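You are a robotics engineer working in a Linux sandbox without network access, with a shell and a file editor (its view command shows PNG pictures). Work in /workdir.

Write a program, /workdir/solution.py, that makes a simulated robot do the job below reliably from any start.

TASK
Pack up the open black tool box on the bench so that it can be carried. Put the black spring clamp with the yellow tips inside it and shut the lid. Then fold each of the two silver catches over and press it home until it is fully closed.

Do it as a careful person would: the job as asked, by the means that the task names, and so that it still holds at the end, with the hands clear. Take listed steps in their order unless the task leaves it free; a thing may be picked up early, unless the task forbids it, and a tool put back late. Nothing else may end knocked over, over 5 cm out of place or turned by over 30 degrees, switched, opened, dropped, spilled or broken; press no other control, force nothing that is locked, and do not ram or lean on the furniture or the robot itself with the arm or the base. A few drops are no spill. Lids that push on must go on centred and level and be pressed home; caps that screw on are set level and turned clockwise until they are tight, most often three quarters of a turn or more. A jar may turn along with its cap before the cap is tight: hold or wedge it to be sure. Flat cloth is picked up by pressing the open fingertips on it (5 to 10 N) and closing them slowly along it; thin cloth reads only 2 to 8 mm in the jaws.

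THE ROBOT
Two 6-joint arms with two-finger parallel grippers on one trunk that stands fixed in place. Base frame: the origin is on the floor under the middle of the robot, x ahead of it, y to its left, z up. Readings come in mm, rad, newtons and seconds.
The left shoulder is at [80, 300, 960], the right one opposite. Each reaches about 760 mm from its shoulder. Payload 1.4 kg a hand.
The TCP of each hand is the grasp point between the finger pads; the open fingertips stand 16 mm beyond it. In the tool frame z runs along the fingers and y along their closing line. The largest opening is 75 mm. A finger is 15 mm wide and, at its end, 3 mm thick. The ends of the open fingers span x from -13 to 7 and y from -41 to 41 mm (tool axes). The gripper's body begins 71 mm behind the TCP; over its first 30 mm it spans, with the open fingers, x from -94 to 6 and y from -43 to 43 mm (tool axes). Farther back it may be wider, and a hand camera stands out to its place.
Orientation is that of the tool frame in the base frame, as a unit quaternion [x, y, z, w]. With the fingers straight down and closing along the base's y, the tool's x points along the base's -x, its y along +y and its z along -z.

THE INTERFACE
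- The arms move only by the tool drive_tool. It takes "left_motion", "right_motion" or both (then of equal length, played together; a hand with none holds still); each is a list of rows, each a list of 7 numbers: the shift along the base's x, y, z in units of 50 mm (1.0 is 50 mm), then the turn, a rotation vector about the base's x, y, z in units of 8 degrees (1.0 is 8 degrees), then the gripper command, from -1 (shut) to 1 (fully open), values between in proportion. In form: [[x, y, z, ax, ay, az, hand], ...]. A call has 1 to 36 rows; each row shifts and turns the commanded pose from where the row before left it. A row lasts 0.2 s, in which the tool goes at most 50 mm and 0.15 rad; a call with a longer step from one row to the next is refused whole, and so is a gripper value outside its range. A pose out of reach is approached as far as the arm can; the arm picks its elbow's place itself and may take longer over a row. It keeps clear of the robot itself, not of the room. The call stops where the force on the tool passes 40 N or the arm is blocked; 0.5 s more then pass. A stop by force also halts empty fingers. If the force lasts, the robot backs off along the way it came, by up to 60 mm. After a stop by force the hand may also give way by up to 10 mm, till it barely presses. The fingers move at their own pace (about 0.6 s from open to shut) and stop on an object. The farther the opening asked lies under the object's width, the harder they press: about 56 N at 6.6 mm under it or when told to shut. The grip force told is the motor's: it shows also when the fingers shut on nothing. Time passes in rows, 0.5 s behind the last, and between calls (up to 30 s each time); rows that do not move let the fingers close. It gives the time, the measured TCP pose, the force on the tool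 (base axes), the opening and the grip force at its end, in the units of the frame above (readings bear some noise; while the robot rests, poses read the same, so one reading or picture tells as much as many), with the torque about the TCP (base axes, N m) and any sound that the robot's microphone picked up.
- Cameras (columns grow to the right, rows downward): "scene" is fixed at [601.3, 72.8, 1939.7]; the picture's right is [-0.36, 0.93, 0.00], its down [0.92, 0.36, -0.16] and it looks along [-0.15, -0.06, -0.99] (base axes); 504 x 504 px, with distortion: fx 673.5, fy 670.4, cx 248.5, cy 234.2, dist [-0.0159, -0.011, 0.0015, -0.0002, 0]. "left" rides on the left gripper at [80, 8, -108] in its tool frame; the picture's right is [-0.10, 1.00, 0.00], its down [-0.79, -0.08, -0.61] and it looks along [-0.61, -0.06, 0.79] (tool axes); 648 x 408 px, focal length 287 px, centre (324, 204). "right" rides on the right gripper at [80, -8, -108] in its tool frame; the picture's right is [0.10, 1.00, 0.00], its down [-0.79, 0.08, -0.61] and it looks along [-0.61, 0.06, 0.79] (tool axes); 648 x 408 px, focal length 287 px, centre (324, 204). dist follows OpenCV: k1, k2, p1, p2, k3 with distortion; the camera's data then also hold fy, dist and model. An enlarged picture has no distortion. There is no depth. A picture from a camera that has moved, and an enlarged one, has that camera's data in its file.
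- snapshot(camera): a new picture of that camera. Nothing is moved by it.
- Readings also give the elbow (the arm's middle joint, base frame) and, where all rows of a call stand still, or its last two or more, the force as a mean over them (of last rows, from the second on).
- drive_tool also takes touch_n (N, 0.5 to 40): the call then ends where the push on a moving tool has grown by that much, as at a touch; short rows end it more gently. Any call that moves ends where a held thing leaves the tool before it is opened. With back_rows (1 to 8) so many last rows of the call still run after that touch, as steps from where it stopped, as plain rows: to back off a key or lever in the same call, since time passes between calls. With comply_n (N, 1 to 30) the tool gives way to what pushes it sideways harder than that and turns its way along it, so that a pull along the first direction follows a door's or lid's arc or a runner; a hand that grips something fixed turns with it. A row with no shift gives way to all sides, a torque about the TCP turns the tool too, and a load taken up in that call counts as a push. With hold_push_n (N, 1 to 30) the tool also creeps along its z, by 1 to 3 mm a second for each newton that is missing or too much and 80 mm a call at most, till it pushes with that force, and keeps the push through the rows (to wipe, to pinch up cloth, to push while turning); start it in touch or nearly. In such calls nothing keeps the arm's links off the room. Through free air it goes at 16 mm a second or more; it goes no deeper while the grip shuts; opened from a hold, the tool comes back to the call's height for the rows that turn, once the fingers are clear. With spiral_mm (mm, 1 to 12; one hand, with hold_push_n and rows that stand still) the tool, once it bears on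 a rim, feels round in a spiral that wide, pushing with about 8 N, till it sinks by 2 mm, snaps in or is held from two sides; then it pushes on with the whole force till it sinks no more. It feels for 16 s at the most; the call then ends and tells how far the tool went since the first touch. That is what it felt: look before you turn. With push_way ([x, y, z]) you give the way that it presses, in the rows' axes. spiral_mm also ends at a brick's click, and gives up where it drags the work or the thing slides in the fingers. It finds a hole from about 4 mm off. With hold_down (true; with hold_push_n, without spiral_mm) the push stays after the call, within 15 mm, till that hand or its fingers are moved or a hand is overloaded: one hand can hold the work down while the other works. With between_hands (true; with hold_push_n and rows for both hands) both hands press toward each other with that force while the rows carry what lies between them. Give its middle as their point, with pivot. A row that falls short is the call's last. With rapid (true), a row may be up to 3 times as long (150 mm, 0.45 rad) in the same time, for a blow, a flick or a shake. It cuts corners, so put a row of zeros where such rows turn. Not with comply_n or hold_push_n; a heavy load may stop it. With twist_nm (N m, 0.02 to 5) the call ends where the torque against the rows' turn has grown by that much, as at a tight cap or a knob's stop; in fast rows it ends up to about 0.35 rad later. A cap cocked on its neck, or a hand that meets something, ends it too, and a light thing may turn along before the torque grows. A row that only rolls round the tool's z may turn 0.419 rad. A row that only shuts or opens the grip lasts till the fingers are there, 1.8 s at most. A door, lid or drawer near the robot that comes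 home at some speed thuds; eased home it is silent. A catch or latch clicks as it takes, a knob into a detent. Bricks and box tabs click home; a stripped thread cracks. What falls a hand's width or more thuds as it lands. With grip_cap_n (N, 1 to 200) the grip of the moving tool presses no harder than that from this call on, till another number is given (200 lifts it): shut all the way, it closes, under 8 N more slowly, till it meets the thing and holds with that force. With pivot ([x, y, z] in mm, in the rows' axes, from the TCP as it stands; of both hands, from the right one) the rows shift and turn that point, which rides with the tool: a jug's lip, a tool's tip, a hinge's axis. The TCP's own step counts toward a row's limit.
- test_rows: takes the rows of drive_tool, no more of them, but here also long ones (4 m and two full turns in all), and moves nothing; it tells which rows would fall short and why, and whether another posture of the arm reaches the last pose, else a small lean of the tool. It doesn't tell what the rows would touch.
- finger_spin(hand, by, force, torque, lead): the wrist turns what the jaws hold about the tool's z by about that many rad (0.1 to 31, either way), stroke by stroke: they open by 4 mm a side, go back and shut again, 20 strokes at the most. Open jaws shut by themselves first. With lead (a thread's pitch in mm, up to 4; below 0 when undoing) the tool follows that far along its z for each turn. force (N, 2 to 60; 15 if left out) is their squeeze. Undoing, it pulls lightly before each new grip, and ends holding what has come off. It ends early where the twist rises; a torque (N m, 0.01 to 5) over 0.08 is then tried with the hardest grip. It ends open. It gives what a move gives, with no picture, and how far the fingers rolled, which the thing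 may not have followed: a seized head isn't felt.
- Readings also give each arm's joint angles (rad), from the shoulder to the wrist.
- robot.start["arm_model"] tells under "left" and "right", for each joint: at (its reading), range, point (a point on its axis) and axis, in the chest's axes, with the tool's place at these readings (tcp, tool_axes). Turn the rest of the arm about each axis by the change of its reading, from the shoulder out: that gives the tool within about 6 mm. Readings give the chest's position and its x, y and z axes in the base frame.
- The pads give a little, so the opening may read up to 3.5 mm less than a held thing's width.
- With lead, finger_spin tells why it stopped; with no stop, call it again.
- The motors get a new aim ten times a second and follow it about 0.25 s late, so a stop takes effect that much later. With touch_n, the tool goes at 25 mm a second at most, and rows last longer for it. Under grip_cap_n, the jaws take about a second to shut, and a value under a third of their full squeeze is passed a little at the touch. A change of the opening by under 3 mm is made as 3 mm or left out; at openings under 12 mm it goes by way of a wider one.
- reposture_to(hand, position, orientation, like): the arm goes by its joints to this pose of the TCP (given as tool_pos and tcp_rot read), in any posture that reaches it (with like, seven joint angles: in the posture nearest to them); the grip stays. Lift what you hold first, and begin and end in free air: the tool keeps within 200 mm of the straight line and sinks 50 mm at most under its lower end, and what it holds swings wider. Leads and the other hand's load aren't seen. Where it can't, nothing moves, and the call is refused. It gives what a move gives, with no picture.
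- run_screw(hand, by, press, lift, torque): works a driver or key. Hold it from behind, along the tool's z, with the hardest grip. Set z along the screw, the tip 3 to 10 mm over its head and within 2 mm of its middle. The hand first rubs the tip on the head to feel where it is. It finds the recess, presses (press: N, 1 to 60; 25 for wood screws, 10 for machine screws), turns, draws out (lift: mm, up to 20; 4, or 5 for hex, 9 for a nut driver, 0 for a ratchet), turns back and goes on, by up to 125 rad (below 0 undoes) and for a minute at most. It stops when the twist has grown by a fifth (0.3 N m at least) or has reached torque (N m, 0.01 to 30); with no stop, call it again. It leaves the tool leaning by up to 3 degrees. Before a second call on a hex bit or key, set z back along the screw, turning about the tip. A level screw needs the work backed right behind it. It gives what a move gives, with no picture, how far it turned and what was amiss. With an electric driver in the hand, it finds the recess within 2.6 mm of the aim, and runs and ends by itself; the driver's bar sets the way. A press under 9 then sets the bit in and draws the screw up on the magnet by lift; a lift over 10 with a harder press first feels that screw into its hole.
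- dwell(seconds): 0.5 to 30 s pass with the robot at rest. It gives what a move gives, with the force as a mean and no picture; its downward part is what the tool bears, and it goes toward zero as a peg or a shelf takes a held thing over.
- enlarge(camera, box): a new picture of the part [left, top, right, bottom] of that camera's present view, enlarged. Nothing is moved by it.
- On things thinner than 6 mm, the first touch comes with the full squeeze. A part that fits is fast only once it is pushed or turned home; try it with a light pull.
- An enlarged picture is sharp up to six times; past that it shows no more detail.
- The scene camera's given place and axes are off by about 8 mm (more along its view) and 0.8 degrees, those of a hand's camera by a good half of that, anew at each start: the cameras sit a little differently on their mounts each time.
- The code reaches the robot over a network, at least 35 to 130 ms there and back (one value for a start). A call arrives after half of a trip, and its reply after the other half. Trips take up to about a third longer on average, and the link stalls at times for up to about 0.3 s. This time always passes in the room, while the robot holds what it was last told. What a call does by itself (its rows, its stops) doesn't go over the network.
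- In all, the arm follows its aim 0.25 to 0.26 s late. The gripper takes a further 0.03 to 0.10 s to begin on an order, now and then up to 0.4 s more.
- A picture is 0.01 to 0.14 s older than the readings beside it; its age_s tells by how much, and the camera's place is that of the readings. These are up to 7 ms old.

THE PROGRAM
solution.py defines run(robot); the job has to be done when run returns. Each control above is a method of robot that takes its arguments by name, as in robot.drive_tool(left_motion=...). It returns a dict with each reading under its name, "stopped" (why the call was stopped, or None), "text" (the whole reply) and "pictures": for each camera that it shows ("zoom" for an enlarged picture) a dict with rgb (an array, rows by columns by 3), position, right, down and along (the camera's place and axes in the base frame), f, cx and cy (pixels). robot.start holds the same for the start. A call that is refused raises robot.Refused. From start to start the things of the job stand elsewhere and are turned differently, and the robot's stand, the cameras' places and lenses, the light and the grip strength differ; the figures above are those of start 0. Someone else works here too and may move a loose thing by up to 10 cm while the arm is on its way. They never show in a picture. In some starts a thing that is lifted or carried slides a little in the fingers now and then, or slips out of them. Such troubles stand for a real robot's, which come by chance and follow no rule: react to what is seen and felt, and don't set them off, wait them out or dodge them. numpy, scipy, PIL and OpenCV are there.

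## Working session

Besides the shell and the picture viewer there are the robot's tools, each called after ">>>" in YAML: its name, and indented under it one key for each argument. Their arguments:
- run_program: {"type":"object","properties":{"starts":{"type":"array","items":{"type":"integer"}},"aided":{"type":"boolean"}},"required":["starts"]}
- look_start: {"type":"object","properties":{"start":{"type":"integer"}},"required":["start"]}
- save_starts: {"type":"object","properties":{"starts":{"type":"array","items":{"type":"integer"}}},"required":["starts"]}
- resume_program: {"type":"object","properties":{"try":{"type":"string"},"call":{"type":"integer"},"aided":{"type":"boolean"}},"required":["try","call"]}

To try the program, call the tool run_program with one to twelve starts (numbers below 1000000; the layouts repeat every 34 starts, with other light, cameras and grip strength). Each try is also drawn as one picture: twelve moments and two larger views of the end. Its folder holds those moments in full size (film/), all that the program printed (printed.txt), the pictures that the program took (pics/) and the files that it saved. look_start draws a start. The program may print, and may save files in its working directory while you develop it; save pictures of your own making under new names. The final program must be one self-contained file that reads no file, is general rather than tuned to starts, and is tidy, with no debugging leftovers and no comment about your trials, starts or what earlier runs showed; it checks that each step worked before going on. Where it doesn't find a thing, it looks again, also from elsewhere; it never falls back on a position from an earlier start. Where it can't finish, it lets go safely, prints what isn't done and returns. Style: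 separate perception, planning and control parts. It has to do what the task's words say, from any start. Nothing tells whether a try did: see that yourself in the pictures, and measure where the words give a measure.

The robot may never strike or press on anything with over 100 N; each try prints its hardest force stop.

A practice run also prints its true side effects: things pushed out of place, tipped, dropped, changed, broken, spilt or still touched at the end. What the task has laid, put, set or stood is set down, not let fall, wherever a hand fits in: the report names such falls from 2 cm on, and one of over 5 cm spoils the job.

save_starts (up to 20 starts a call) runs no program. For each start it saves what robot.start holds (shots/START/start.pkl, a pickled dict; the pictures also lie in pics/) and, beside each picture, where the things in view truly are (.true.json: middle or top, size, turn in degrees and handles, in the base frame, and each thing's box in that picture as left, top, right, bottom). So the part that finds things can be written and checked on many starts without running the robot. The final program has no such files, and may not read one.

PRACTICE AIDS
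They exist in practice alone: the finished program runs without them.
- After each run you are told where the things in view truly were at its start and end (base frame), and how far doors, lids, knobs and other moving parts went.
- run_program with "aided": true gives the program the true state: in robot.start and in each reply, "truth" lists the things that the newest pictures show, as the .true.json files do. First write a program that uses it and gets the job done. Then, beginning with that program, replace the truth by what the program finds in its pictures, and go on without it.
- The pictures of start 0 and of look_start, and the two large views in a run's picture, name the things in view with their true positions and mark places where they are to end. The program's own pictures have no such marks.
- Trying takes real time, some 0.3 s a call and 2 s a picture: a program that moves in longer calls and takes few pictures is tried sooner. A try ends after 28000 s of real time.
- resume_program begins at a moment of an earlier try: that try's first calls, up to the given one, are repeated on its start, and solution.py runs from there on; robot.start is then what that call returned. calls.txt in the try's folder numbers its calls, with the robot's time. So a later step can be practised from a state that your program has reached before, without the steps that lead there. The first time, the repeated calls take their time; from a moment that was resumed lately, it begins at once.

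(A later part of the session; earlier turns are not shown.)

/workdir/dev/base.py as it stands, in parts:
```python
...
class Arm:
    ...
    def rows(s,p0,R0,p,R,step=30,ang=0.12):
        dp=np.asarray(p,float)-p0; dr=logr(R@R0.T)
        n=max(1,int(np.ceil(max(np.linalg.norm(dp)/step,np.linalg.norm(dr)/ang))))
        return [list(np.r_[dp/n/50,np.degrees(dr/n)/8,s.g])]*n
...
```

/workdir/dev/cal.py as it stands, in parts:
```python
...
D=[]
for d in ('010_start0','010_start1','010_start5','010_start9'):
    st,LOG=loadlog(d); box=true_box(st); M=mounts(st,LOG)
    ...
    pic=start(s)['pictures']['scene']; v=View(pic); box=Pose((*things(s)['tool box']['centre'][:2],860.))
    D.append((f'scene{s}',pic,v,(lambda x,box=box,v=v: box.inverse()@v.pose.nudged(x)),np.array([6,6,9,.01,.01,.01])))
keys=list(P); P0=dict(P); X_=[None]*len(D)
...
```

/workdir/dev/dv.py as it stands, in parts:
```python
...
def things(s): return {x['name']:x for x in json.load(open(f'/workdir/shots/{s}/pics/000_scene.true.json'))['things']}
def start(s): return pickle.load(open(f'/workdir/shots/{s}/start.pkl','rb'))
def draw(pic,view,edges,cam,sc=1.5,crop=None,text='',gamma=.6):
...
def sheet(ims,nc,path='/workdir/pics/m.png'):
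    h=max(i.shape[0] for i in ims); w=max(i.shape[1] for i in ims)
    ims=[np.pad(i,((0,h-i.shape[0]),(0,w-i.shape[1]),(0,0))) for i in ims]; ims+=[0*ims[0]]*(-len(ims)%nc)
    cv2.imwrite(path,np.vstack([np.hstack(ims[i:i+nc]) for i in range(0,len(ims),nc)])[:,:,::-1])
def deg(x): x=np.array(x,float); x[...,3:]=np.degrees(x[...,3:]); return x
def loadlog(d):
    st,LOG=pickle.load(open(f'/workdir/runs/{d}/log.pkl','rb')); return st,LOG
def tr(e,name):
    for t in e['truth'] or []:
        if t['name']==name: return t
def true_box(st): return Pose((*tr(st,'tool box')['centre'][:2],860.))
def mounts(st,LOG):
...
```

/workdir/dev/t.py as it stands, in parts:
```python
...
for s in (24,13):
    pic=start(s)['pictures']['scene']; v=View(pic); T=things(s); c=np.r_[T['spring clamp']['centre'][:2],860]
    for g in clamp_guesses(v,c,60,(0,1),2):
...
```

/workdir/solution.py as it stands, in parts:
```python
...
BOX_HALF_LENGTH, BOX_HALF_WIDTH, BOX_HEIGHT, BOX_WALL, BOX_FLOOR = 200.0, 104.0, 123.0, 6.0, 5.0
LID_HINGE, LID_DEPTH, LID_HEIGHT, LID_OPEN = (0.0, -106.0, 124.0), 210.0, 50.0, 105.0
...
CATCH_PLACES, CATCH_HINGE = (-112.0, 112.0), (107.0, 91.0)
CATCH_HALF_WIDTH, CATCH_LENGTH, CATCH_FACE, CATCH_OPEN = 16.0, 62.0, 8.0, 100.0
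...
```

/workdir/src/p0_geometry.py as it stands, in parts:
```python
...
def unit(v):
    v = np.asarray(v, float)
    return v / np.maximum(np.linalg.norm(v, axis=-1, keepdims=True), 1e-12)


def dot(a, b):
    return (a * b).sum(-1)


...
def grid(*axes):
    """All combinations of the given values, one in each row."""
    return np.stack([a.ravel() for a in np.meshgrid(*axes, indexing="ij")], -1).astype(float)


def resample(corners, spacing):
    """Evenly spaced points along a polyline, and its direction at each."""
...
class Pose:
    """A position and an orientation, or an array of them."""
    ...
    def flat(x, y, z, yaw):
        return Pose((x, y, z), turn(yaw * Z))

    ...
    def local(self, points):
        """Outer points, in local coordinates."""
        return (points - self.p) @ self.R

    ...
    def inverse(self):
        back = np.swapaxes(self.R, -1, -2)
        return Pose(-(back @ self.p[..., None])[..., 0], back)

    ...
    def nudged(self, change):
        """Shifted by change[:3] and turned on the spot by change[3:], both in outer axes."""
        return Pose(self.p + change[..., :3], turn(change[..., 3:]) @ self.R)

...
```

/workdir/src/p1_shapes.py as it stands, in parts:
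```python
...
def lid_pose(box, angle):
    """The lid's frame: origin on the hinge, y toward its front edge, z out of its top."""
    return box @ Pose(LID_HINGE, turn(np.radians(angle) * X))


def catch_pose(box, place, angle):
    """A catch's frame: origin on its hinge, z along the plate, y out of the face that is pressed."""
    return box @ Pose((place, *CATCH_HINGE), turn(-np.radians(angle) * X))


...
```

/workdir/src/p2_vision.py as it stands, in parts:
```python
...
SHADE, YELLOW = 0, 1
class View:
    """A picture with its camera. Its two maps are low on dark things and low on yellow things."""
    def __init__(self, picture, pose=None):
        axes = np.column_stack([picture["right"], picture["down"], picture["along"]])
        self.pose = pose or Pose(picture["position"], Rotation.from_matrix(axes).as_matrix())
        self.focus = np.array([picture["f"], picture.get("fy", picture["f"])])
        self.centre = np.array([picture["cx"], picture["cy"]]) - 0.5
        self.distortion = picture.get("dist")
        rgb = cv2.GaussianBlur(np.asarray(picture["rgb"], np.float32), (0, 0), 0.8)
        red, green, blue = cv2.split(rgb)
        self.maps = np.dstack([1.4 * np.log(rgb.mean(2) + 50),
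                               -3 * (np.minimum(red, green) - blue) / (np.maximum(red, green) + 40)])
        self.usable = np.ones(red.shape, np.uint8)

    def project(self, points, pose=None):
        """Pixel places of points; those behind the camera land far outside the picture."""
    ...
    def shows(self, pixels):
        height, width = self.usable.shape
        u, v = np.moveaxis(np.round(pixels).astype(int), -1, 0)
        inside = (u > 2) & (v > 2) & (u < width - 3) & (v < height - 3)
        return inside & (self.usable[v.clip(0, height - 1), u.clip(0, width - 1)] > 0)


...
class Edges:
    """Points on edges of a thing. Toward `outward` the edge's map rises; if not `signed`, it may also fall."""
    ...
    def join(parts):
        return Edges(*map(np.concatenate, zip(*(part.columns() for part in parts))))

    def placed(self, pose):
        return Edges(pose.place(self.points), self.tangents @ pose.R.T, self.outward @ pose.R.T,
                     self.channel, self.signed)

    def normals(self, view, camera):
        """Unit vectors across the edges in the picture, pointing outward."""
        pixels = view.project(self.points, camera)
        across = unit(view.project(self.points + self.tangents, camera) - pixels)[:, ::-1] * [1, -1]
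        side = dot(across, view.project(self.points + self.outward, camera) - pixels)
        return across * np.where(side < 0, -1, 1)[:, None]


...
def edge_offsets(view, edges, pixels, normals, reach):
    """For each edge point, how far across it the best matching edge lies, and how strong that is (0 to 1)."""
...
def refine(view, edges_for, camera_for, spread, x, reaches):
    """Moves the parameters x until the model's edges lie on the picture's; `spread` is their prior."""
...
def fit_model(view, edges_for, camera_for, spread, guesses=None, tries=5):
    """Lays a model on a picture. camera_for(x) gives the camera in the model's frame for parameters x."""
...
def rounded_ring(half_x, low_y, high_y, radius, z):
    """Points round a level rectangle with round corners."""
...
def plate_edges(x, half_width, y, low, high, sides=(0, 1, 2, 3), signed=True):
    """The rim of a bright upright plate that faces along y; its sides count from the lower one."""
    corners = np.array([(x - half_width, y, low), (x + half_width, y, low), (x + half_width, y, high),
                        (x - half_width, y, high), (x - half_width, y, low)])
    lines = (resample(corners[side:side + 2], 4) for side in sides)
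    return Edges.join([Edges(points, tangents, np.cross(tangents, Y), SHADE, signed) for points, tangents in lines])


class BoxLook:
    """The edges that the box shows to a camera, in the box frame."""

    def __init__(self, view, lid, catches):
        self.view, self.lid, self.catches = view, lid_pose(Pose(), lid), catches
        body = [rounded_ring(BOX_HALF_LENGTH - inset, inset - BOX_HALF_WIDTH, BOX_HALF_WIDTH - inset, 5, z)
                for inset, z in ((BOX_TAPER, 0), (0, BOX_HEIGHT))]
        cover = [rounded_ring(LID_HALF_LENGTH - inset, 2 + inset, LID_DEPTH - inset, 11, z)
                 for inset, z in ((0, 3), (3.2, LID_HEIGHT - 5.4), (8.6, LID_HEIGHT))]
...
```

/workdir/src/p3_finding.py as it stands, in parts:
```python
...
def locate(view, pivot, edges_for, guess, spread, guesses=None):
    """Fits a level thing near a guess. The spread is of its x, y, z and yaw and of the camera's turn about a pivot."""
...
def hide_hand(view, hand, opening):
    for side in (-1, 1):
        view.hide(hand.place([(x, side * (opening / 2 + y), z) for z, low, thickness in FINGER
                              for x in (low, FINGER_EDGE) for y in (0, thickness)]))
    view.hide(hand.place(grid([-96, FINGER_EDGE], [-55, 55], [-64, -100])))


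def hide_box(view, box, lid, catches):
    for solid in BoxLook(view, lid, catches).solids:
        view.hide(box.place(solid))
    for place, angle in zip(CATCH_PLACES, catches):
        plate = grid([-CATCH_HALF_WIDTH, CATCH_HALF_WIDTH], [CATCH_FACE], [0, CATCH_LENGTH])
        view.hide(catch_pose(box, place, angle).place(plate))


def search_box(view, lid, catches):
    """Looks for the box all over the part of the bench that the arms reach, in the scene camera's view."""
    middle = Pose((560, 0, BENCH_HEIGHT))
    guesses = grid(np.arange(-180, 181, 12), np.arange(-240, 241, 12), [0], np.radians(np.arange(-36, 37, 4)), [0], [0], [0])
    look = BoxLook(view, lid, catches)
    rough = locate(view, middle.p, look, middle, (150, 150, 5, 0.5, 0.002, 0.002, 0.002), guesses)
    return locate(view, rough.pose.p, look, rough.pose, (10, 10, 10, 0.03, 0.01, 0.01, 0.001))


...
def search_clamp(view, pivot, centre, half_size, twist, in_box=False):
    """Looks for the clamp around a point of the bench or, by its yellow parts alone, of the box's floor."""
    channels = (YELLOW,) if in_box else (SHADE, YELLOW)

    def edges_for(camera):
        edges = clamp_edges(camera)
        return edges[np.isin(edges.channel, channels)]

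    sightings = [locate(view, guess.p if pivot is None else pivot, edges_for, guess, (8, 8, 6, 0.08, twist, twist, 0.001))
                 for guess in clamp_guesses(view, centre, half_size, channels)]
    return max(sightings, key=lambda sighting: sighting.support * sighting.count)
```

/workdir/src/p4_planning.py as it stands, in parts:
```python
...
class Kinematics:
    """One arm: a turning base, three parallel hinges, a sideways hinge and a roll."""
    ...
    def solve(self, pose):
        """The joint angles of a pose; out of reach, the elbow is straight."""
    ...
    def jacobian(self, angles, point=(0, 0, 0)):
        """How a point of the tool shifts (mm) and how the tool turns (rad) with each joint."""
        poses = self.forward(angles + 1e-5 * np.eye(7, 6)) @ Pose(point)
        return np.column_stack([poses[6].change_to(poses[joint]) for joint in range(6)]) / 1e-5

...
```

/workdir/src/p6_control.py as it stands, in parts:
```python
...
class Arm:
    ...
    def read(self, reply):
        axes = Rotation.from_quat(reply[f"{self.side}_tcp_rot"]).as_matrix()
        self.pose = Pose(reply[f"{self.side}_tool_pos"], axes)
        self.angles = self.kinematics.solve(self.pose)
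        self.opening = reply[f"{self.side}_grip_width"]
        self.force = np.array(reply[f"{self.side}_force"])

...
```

View /workdir/pics/m.png

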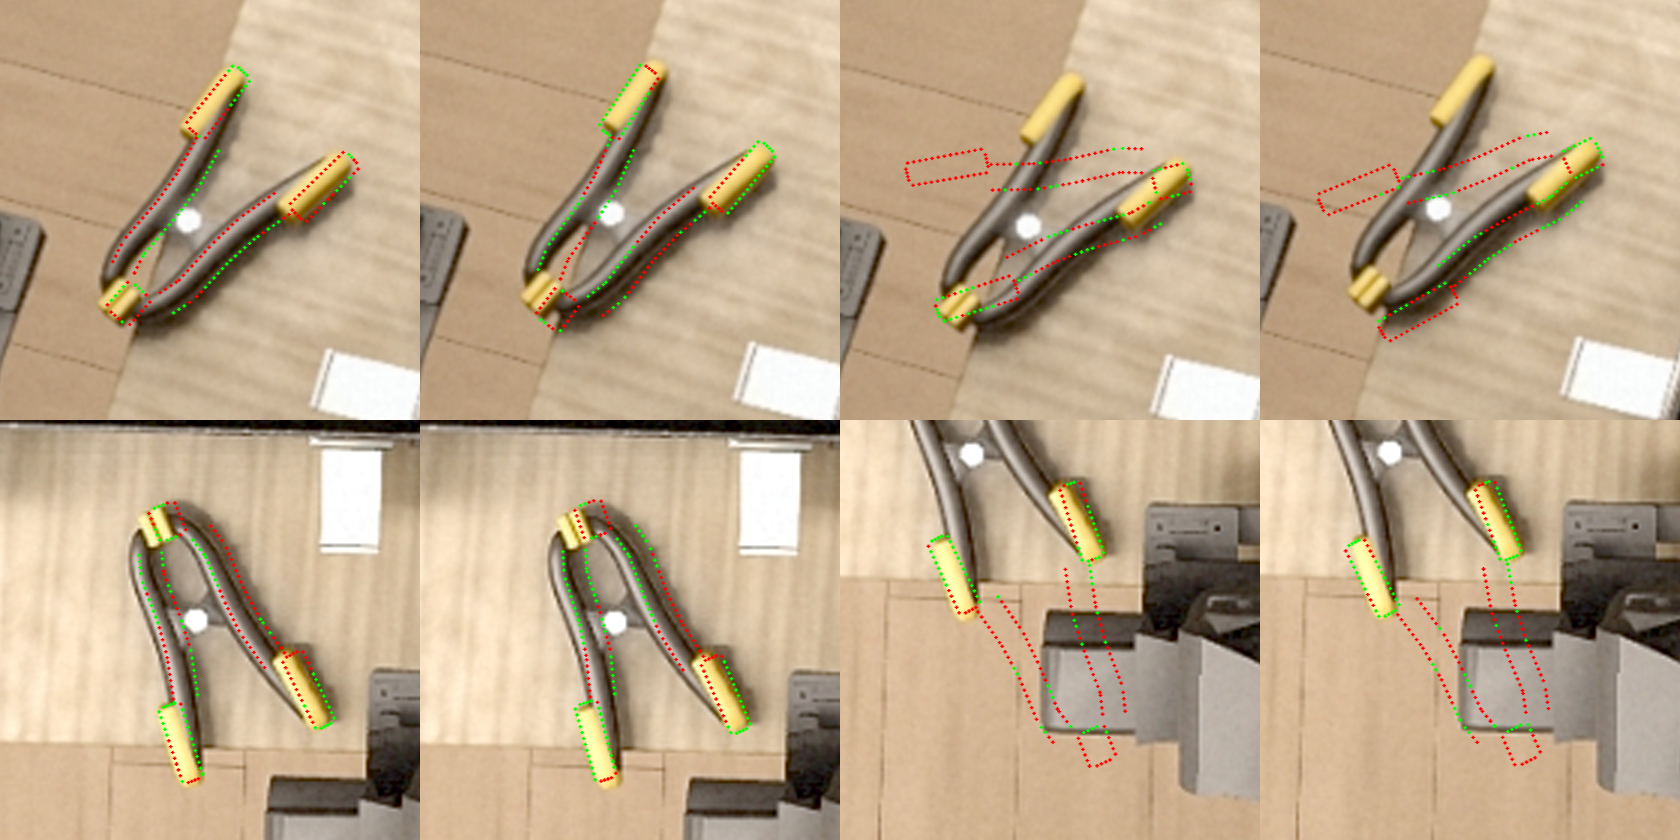

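```bash
cd /workdir; python3 - <<'E'
p=open('src/p2_vision.py').read()
a=p.index("class BoxLook:")
p=p[:a]+'''def rounded_block(centre, half_sizes, radius, yaw=0.0):
    """Points on the round corners of a level block."""
    ways = unit(grid([0, 1, 2], [0, 1, 2], [0, 1, 2])[1:])
    corners = grid([-1, 1], [-1, 1], [-1, 1])[:, None] * (np.subtract(half_sizes, radius) + radius * ways)
    return Pose.flat(*centre, yaw).place(corners.reshape(-1, 3))


def outline_edges(view, solids, camera, spacing, channel):
    """The common outline of convex solids, each given by points on it."""
    outlines = []
    for solid in solids:
        solid = solid[camera.local(solid)[:, 2] > 15]
        if len(solid) > 2:
            pixels = view.project(solid, camera).astype(np.float32)
            order = cv2.convexHull(pixels, returnPoints=False)[:, 0]
            outlines.append((solid[np.r_[order, order[0]]], pixels[order]))
    parts = []
    for corners, own in outlines:
        points, tangents = resample(corners, spacing)
        outward = unit(np.cross(tangents, points - camera.p))
        outward *= np.sign(dot(outward, points - corners.mean(0)))[:, None]
        free = [all(polygon is own or cv2.pointPolygonTest(polygon, tuple(pixel), False) < 0 for _, polygon in outlines)
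                for pixel in view.project(points + 8 * outward, camera)]
        parts.append(Edges(points, tangents, outward, channel)[np.array(free)])
    return parts


def box_solids(lid):
    """Points on the box's body and on its lid, in the box frame."""
    body = [rounded_ring(BOX_HALF_LENGTH - inset, inset - BOX_HALF_WIDTH, BOX_HALF_WIDTH - inset, 5, z)
            for inset, z in ((BOX_TAPER, 0), (0, BOX_HEIGHT))]
    cover = [rounded_ring(LID_HALF_LENGTH - inset, 2 + inset, LID_DEPTH - inset, 11, z)
             for inset, z in ((0, 3), (3.2, LID_HEIGHT - 5.4), (8.6, LID_HEIGHT))]
    return np.vstack(body), lid_pose(Pose(), lid).place(np.vstack(cover))


def box_edges(view, lid, catches):
    """A function that gives the edges which the box shows to a camera, in the box frame."""
    solids, cover = box_solids(lid), lid_pose(Pose(), lid)

    def edges_for(camera):
        parts = outline_edges(view, solids, camera, 8, SHADE)
        for place, angle in zip(CATCH_PLACES, catches):
            if cover.local(camera.p)[1] > LID_DEPTH + 30 and angle > 45:
                parts.append(plate_edges(place, 19.7, LID_DEPTH + 4.3, -12.5, 22.4).placed(cover))
            if camera.p[1] > BOX_HALF_WIDTH + 80 and angle > 45:
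                parts.append(plate_edges(place, 23, CATCH_HINGE[0], 96, 125, (1, 2, 3)))
            if camera.p[1] > BOX_HALF_WIDTH:
                plate = plate_edges(0, CATCH_HALF_WIDTH, CATCH_FACE, 6, CATCH_LENGTH - 4, (1, 3), signed=False)
                parts.append(plate.placed(catch_pose(Pose(), place, angle)))
        return Edges.join(parts)

    return edges_for


def clamp_edges(view):
    """A function that gives the outlines of the clamp's yellow parts and of its rivet, in the clamp frame."""
    sleeve = rounded_block((-61.5, 39.5, 12), (23, 6.5, 10), 4, np.radians(-3.8))
    solids = sleeve, sleeve * [1, -1, 1], rounded_block((59, 0, 12), (10, 8, 11), 2)
    spokes = np.array([(np.cos(a), np.sin(a), 0) for a in np.radians(np.arange(0, 360, 30))])
    rivet = Edges(6.5 * spokes + 26 * Z, np.cross(Z, spokes), -spokes)
    return lambda camera: Edges.join([rivet, *outline_edges(view, solids, camera, 3, YELLOW)])
'''
open('src/p2_vision.py','w').write(p)
p=open('src/p3_finding.py').read()
p=p.replace("BoxLook(view, lid, catches).solids","box_solids(lid)").replace("look = BoxLook(view, lid, catches)","look = box_edges(view, lid, catches)")
a=p.index("\n    def edges_for(camera):\n        edges = clamp_edges"); b=p.index("    sightings = [locate")
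p=p[:a]+"    edges_for = clamp_edges(view)\n"+p[b:]
open('src/p3_finding.py','w').write(p)
E
cd dev; cat > cal2.py <<'E'
from dv import *
from scipy.spatial import cKDTree
P=dict(sa=-61.5,sb=39.5,sz=12,sl=23,sw=6.5,sh=10,sr=4,sy=-3.8,ja=59,jz=12,jl=10,jw=8,jh=11,jr=2,rz=26,rr=6.5)
def Look(view,p):
    sleeve = rounded_block((p['sa'],p['sb'],p['sz']), (p['sl'],p['sw'],p['sh']), p['sr'], np.radians(p['sy']))
    solids = sleeve, sleeve * [1, -1, 1], rounded_block((p['ja'], 0, p['jz']), (p['jl'],p['jw'],p['jh']), p['jr'])
    spokes = np.array([(np.cos(a), np.sin(a), 0) for a in np.radians(np.arange(0, 360, 30))])
    rivet = Edges(p['rr'] * spokes + p['rz'] * Z, np.cross(Z, spokes), -spokes)
    return lambda camera: Edges.join([rivet, *outline_edges(view, solids, camera, 3, YELLOW)])
def tclamp(t):
    p=Pose.flat(*t['handles'][0][:2],860,np.radians(t['yaw'])); return p@Pose((43,0,0))
D=[]
for d in ('010_start0','010_start1','010_start5','010_start9'):
    st,LOG=loadlog(d); M=mounts(st,LOG)
    for e in LOG:
        if e['tag'] not in ('clamp','clamp2','clamp3'): continue
        hand=Pose(*e['pose']); m=M[e['side']][0]; v=View(e['pic'],hand@m); hide_hand(v,hand,e['w']); box=tclamp(tr(e,'spring clamp') or tr(st,'spring clamp'))
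        D.append((d+e['tag'],e['pic'],v,(lambda x,box=box,hand=hand,m=m: box.inverse()@hand.nudged(x)@m),np.array([6,6,4,.03,.03,.03])))
for s in range(0,34,1):
    pic=start(s)['pictures']['scene']; v=View(pic); T=things(s); b=locate(v,v.pose.p,box_edges(v,105,(100,100)),Pose((*T['tool box']['centre'][:2],860.)),(15,15,10,.02,.002,.002,.001))
    hide_box(v,b.pose,105,(100,100)); box=b.pose@Pose((*T['tool box']['centre'][:2],860.)).inverse()@tclamp(T['spring clamp'])
    D.append((f'scene{s}',pic,v,(lambda x,box=box,v=v: box.nudged(x).inverse()@v.pose),np.array([4,4,4,.01,.01,.03])))
keys=list(P); P0=dict(P); X_=[None]*len(D)
for it in range(6):
    H=np.zeros((len(keys),)*2); g=np.zeros(len(keys)); SU=[]
    for i,(tag,pic,v,cf,sp) in enumerate(D):
        look=Look(v,P)
        f=fit_model(v,look,cf,sp) if it in (0,3) else refine(v,look,cf,sp,X_[i],(4,3,3)); x=X_[i]=f.x; SU.append(f.support)
        cam=cf(x); e=look(cam); e=e[v.shows(v.project(e.points,cam))]; px=v.project(e.points,cam); n=e.normals(v,cam); o,sg=edge_offsets(v,e,px,n,5 if it<3 else 3)
        W=.25*sg/(1+(o/(2 if it<3 else 1))**2)
        B=np.stack([dot(v.project(e.points,cf(x+d))-px,n)*100 for d in np.diag(sp/100)],1); A=[]
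        for k in keys:
            e2=Look(v,{**P,k:P[k]+.02})(cam); j=cKDTree(np.c_[e2.points,e2.tangents*5]).query(np.c_[e.points,e.tangents*5])[1]
            dp=e2.points[j]-e.points; dp-=dot(dp,e.tangents)[:,None]*e.tangents; dp[np.linalg.norm(dp,axis=1)>.05]=0
            A.append(dot(v.project(e.points+dp,cam)-px,n)/.02)
        A=np.array(A).T; Hb=np.linalg.inv(B.T@(B*W[:,None])+np.eye(6)); AB=A.T@(B*W[:,None]); gb=B.T@(W*o)-x/sp
        H+=A.T@(A*W[:,None])-AB@Hb@AB.T; g+=A.T@(W*o)-AB@Hb@gb
    pr=np.array([30 if k in ('sz',) else .5 for k in keys])
    d=np.linalg.solve(H+np.diag(pr),g-pr*np.array([P[k]-P0[k] for k in keys]))
    for k,dd in zip(keys,d): P[k]+=dd
    print(it,np.round(np.percentile(SU,[0,10,50,90])*100))
print({k:round(float(x),1) for k,x in P.items()})
for (tag,*_),x,su in zip(D,X_,SU):
    if 'scene' not in tag: print(tag,deg(x),round(su,2))
S=deg([x for d,x in zip(D,X_) if 'scene' in d[0]]); print(S.mean(0),S.std(0),np.abs(S).max(0))
ims=[]
for (tag,pic,v,cf,sp),x in list(zip(D,X_))[:12]:
    px=v.project(np.array([[-10,0,10.]]),cf(x))[0]; ims.append(draw(pic,v,Look(v,P)(cf(x)),cf(x),1.4,(px[0]-160,px[1]-130,px[0]+160,px[1]+130),tag))
sheet(ims,4)
E
time python3 cal2.py
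```

```text
0 [53. 57. 81. 87.]
1 [52. 59. 88. 94.]
2 [52. 59. 89. 94.]
3 [53. 63. 89. 95.]
4 [50. 64. 90. 95.]
5 [46. 63. 90. 95.]
{'sa': -60.5, 'sb': 38.2, 'sz': 12.0, 'sl': 25.2, 'sw': 7.7, 'sh': 8.1, 'sr': 7.3, 'sy': -5.0, 'ja': 58.1, 'jz': 13.7, 'jl': 10.7, 'jw': 8.9, 'jh': 10.4, 'jr': 4.1, 'rz': 22.0, 'rr': 6.6}
010_start0clamp [-1.6  1.  -0.3  0.8 -0.   0.2] 0.71
010_start0clamp2 [-1.9  1.9  0.   0.7 -0.6  1.3] 0.7
010_start0clamp3 [-2.9 -0.8  4.   0.5 -1.1  1.5] 0.67
010_start1clamp [-1.2 -0.8  5.1  0.1 -0.3 -1.5] 0.73
010_start1clamp2 [ 5.6  0.4 -1.2 -0.9 -0.3  0.9] 0.54
010_start1clamp3 [-1.9  1.8  4.4 -0.6 -0.5 -0.4] 0.67
010_start5clamp [-0.6 -1.6  4.2 -0.7 -0.8 -1.3] 0.71
010_start5clamp2 [-1.7 -4.3  2.3  0.8 -1.1 -1.5] 0.52
010_start5clamp3 [ 0.3 -3.6  4.1 -0.3 -1.9 -1.7] 0.61
010_start9clamp [ 0.3  0.8  2.5  0.2 -0.4 -0.3] 0.54
010_start9clamp2 [ 0.7  1.9  4.3  0.3 -0.7  0.2] 0.46
010_start9clamp3 [-0.5 -0.   4.2 -1.7 -0.6 -0.3] 0.65
[-0.2  0.3  0.1  0.  -0.  -0.1] [1.5 1.9 0.6 0.  0.  0.5] [2.7 4.9 1.6 0.1 0.1 0.9]
real	0m24.479s
user	0m23.969s
sys	0m1.024s
```

View /workdir/pics/m.png

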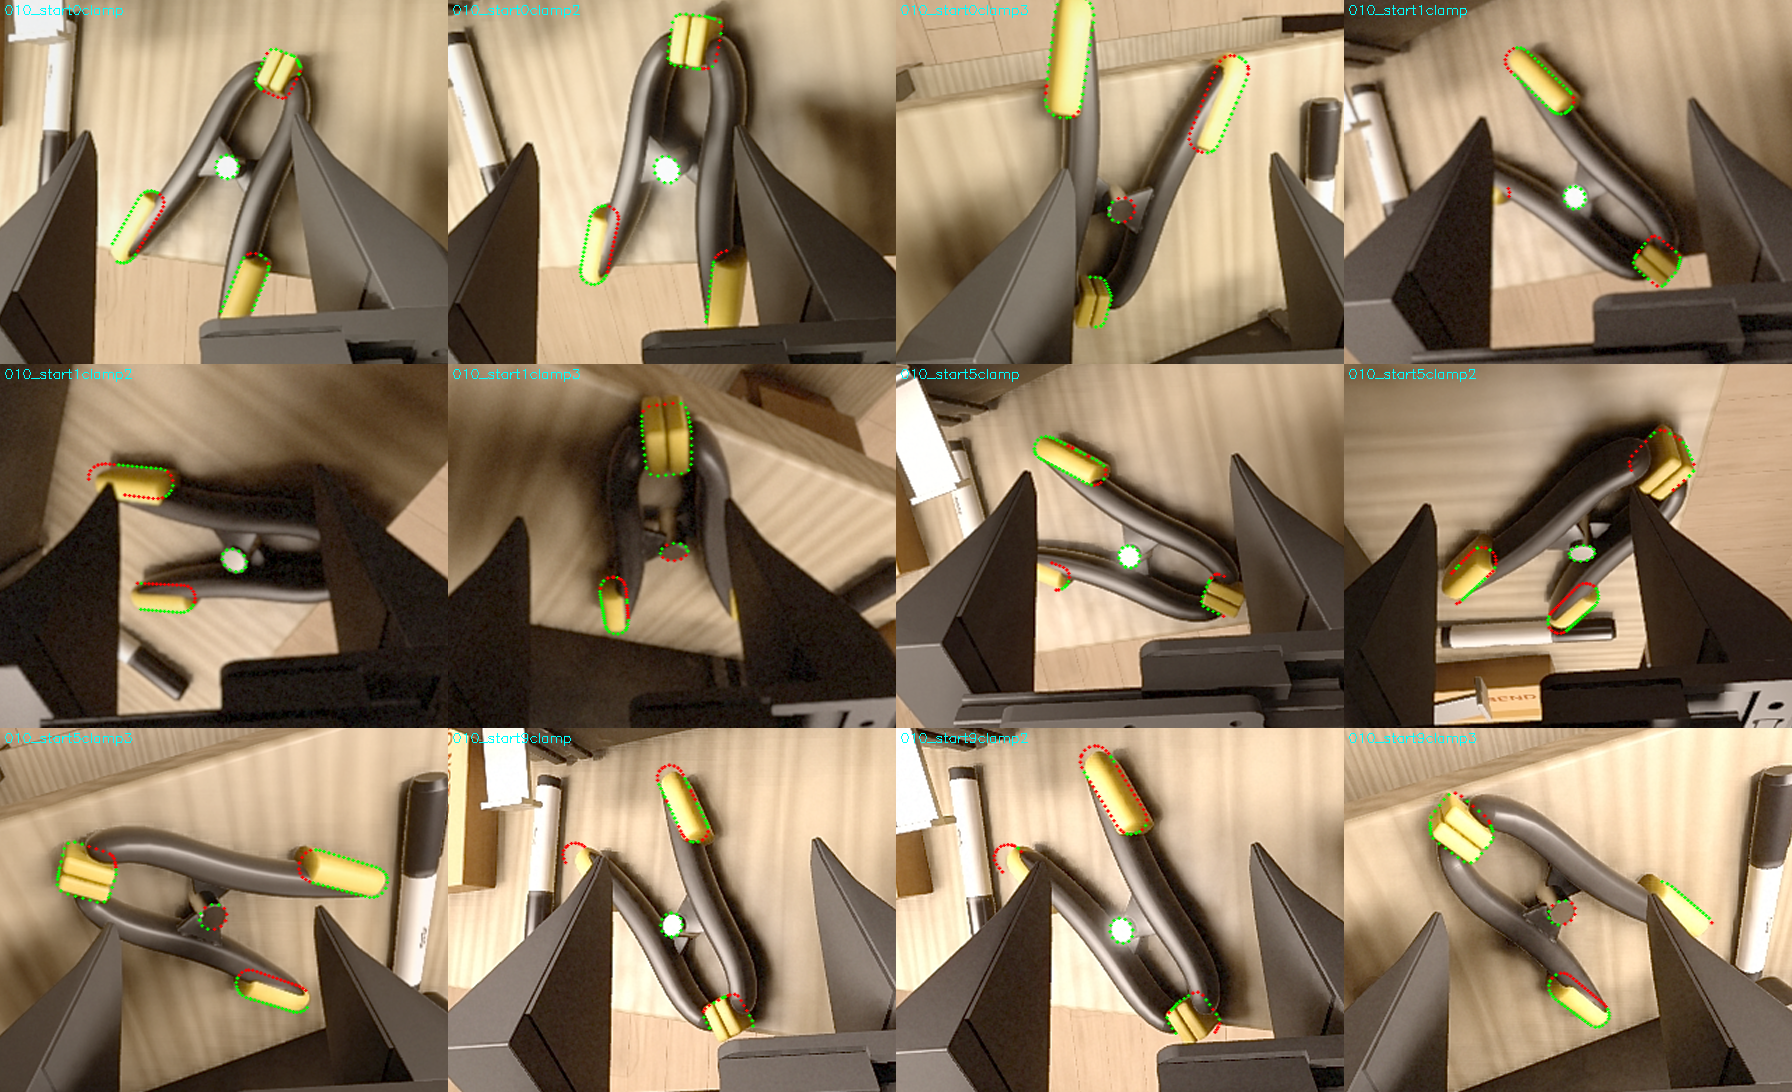

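```bash
cd /workdir; python3 - <<'E'
p=open('src/p2_vision.py').read()
a=p.index("        self.maps = np.dstack("); b=p.index("        self.usable =")
p=p[:a]+'''        yellow = (np.minimum(red, green) - blue - 0.7 * np.abs(red - green)) / (np.maximum(red, green) + 60)
        self.maps = np.dstack([1.4 * np.log(rgb.mean(2) + 50), -4 * yellow])
'''+p[b:]
open('src/p2_vision.py','w').write(p)
E
cd dev; python3 cal2.py | tail -16; cat > t.py <<'E'
from dv import *
for d in ('010_start0','010_start1','010_start5','010_start9'):
    st,LOG=loadlog(d); box=true_box(st); M=mounts(st,LOG); k=Kinematics(st,'left'); A=[];b=[];W=[];rows=[]
    for e in LOG:
        if e['side']!='left' or e['tag'] in ('up','clamp','clamp2','clamp3'): continue
        hand=Pose(*e['pose']); m=M[e['side']][0]; v=View(e['pic'],hand@m); hide_hand(v,hand,e['w'])
        f=fit_model(v,box_edges(v,105,(100,100)),lambda x: box.inverse()@hand.nudged(x)@m,[8,8,8,.05,.05,.05])
        J=k.jacobian(e['q']); A.append(np.c_[J*.01,np.eye(6)[:,:3]*3]); b.append(f.x); W.append(1/np.sqrt(np.diag(f.covariance)+np.array([1,1,1,.003,.003,.003])**2)); rows.append((e['tag'],np.degrees(e['q']),deg(np.sqrt(np.diag(f.covariance)))))
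    A,b,W=map(np.array,(A,b,W)); pr=1/np.array([.5,.5,.5,4,4,4,1,1,1])
    x=np.linalg.lstsq(np.vstack([(A*W[...,None]).reshape(-1,9),np.diag(pr)]),np.r_[(b*W).ravel(),np.zeros(9)],rcond=None)[0]
    print(d,np.degrees(x[:6]*.01),x[6:]*3)
    for r,a,bb in zip(rows,A,b): print('  ',r[0][:5],r[1].round(),deg(bb),deg(bb-a@x))
E
python3 t.py
```

```text
4 [55. 64. 91. 96.]
5 [56. 66. 92. 97.]
{'sa': -60.7, 'sb': 38.2, 'sz': 12.0, 'sl': 24.9, 'sw': 7.2, 'sh': 6.3, 'sr': 7.1, 'sy': -5.4, 'ja': 58.1, 'jz': 14.1, 'jl': 10.4, 'jw': 8.3, 'jh': 8.9, 'jr': 3.9, 'rz': 20.3, 'rr': 6.6}
010_start0clamp [-1.   1.  -2.2  0.7  0.3  0.2] 0.71
010_start0clamp2 [-1.7  1.7 -1.3  0.9 -0.2  1.2] 0.68
010_start0clamp3 [-2.4 -0.9  2.3  0.5 -0.6  1.3] 0.7
010_start1clamp [-1.2 -0.8  3.8  0.1 -0.2 -1.5] 0.74
010_start1clamp2 [-1.5  0.6  2.1  1.1 -1.1 -0.8] 0.7
010_start1clamp3 [-1.3  1.2  2.5 -0.8 -0.3 -0.4] 0.69
010_start5clamp [ 0.1 -1.7  2.6 -0.5 -0.1 -1.5] 0.76
010_start5clamp2 [-3.6 -4.6  1.8  0.5 -1.2 -1.6] 0.56
010_start5clamp3 [ 0.3 -3.9  2.7  0.  -2.  -1.8] 0.59
010_start9clamp [-2.5  1.8  5.6 -0.5 -0.7 -0.8] 0.64
010_start9clamp2 [-1.1  1.8  4.5  0.4 -0.5 -0.7] 0.56
010_start9clamp3 [-0.9 -0.2  2.9 -1.5 -0.9 -0.4] 0.64
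[ 0.1  0.5  0.1 -0.  -0.  -0. ] [1.4 2.  0.6 0.  0.  0.5] [3.  5.3 1.7 0.1 0.1 0.9]
010_start0 [-0.3 -0.1 -0.  -1.3 -1.2  1.2] [-8.9  0.9 -1.9]
   far [  18.    7.   58.   92.   43. -105.] [-6.4  4.5 -3.2  0.4 -0.3  1. ] [-1.   1.  -2.2 -0.6  0.  -0. ]
   front [ 12.  28.  56.  80.  58. -84.] [-4.4  2.7 -3.4  1.  -0.   0.8] [ 1.   0.7 -0.8 -0.1  0.2  0.2]
   near  [ -9.  25.  54.  88.  34. -55.] [-3.1  0.  -0.6  1.1 -1.2  1. ] [ 1.1 -0.9  1.2  0.2 -0.3  0.1]
   far c [ -6.  46.  26.  69.  31. -56.] [-5.9 -0.3  0.9 -0.2 -0.4  1.2] [-1.2 -0.7  0.1 -0.4  0.4 -0. ]
   insid [-45.  26.  55.  72. -24. -82.] [-6.8 -3.3  4.9 -0.9 -1.9  0.9] [-0.2 -2.2  2.4 -0.  -0.2 -0.3]
   end [-68. -33. 118.  42. -34. -13.] [-9.   0.4  2.2 -1.7 -1.9  1.2] [-1.7  1.8 -0.5  0.3 -1.2 -0.1]
   far [  18.    6.   58.   92.   43. -105.] [-6.7  4.8 -3.   0.5 -0.4  1.3] [-1.2  1.3 -1.9 -0.4 -0.   0.3]
010_start1 [ 0.4 -0.1 -0.3 -1.9  1.8 -0.6] [-9.5  5.2 -5.7]
   far [ -1. -10.  76.  78.  33. -84.] [-4.9  1.5  1.4 -1.7 -2.7 -0.9] [-1.3 -0.6 -1.4 -0.4 -0.1  0.2]
   front [-10.  12.  68.  68.  37. -57.] [-2.5  2.4  3.6 -1.4 -2.3 -0.8] [0.5 0.4 1.4 0.3 0.  0.1]
   near  [-25.  17.  65.  75.  29. -37.] [-2.2 -1.   3.  -1.8 -1.9 -0.9] [ 0.9 -0.9  2.7  0.6 -0.3 -0.1]
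   far c [-19.  34.  49.  54.  23. -45.] [-4.4  3.2  3.6 -1.7 -1.6 -1.3] [-0.9  1.4  0.5  0.   0.4 -0.1]
   insid [-58.  43.  25.  91. -29. -67.] [ -8.9   0.  -11.4  -5.5   0.2  -1.3] [-2.7  1.5 -6.8 -2.9 -0.  -0.5]
   end [-96.  14.  89.  60. -69. -14.] [-5.3 -4.2 -6.   0.6  1.  -0.2] [ 4.  -4.   2.5  2.2 -0.9  0.2]
   far [ -3.  -7.  71.  80.  31. -97.] [-5.7  1.2  2.3 -1.6 -2.7 -0.8] [-1.9 -0.7 -0.7 -0.2 -0.2  0.2]
010_start5 [-0.2 -0.3 -0.  -2.5 -0.5 -1.1] [-11.8   0.3  -2.6]
   far [ -2. -10.  76.  79.  32. -84.] [-4.2  2.9  3.6  0.2 -3.5 -0.3] [-0.7  2.8 -1.7 -0.6 -0.1  0.4]
   front [-10.  12.  67.  68.  37. -56.] [-2.1 -0.2  4.3  0.2 -3.6 -0.6] [ 0.6  1.2  0.4 -0.   0.   0.1]
   near  [-26.  17.  64.  75.  29. -37.] [-2.6 -4.5  2.4 -0.8 -3.7 -1. ] [-0.1 -0.7  0.6 -0.1 -0.4 -0. ]
   far c [-19.  34.  49.  54.  22. -45.] [-5.6 -4.1  6.4 -0.  -3.4 -0.4] [-2.2 -1.3 -0.3  0.  -0.   0.2]
   insid [-58.  42.  28.  89. -30. -68.] [-7.7 -8.4  4.3 -1.5 -1.6 -1.4] [ 0.1 -1.1  0.2 -0.   0.3 -0.4]
   end [-95.  14.  89.  59. -70. -13.] [-9.8 -8.2  0.1 -0.9 -1.1 -0.6] [ 3.1 -3.1 -1.1  0.9 -0.7 -0.2]
   far [ -3.  -8.  72.  78.  32. -95.] [-4.7  1.8  5.   0.2 -3.4 -0.5] [-0.7  2.  -1.1 -0.6  0.   0.1]
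010_start9 [ 0.2 -0.3 -0.1 -3.2  1.2 -1.1] [-15.7   3.5  -2.3]
   far [  18.    7.   57.   92.   42. -105.] [-5.3  5.3  6.2  0.2 -4.4 -0.9] [-0.8  0.7 -1.4 -0.3 -0.   0.2]
   front [ 12.  28.  56.  80.  58. -84.] [-3.9  5.3  4.8  0.1 -4.6 -0.6] [ 0.4  0.8 -0.7  0.1  0.   0.2]
   near  [ -9.  26.  54.  88.  34. -55.] [-1.9 -2.   3.7 -1.4 -4.3 -1. ] [ 0.5 -1.5  1.1  0.2 -0.3  0. ]
   far c [ -6.  47.  25.  69.  31. -56.] [-6.7  1.7  9.5 -1.  -3.4 -1.4] [-2.   0.8  0.1 -0.2  0.7  0. ]
   insid [-44.  26.  55.  72. -24. -82.] [-8.8 -8.6  4.8 -2.8 -1.8 -1.5] [-0.6 -2.7  1.1 -0.1  0.  -0.2]
   end [-68. -33. 118.  43. -34. -13.] [-14.2  -5.2   4.5  -2.5  -2.1  -1.8] [-0.9  1.1 -1.8  0.2 -1.  -0.4]
   far [  18.    7.   57.   93.   43. -105.] [-5.4  6.4  5.9  0.3 -4.5 -0.7] [-0.8  1.8 -1.7 -0.3 -0.2  0.4]
```

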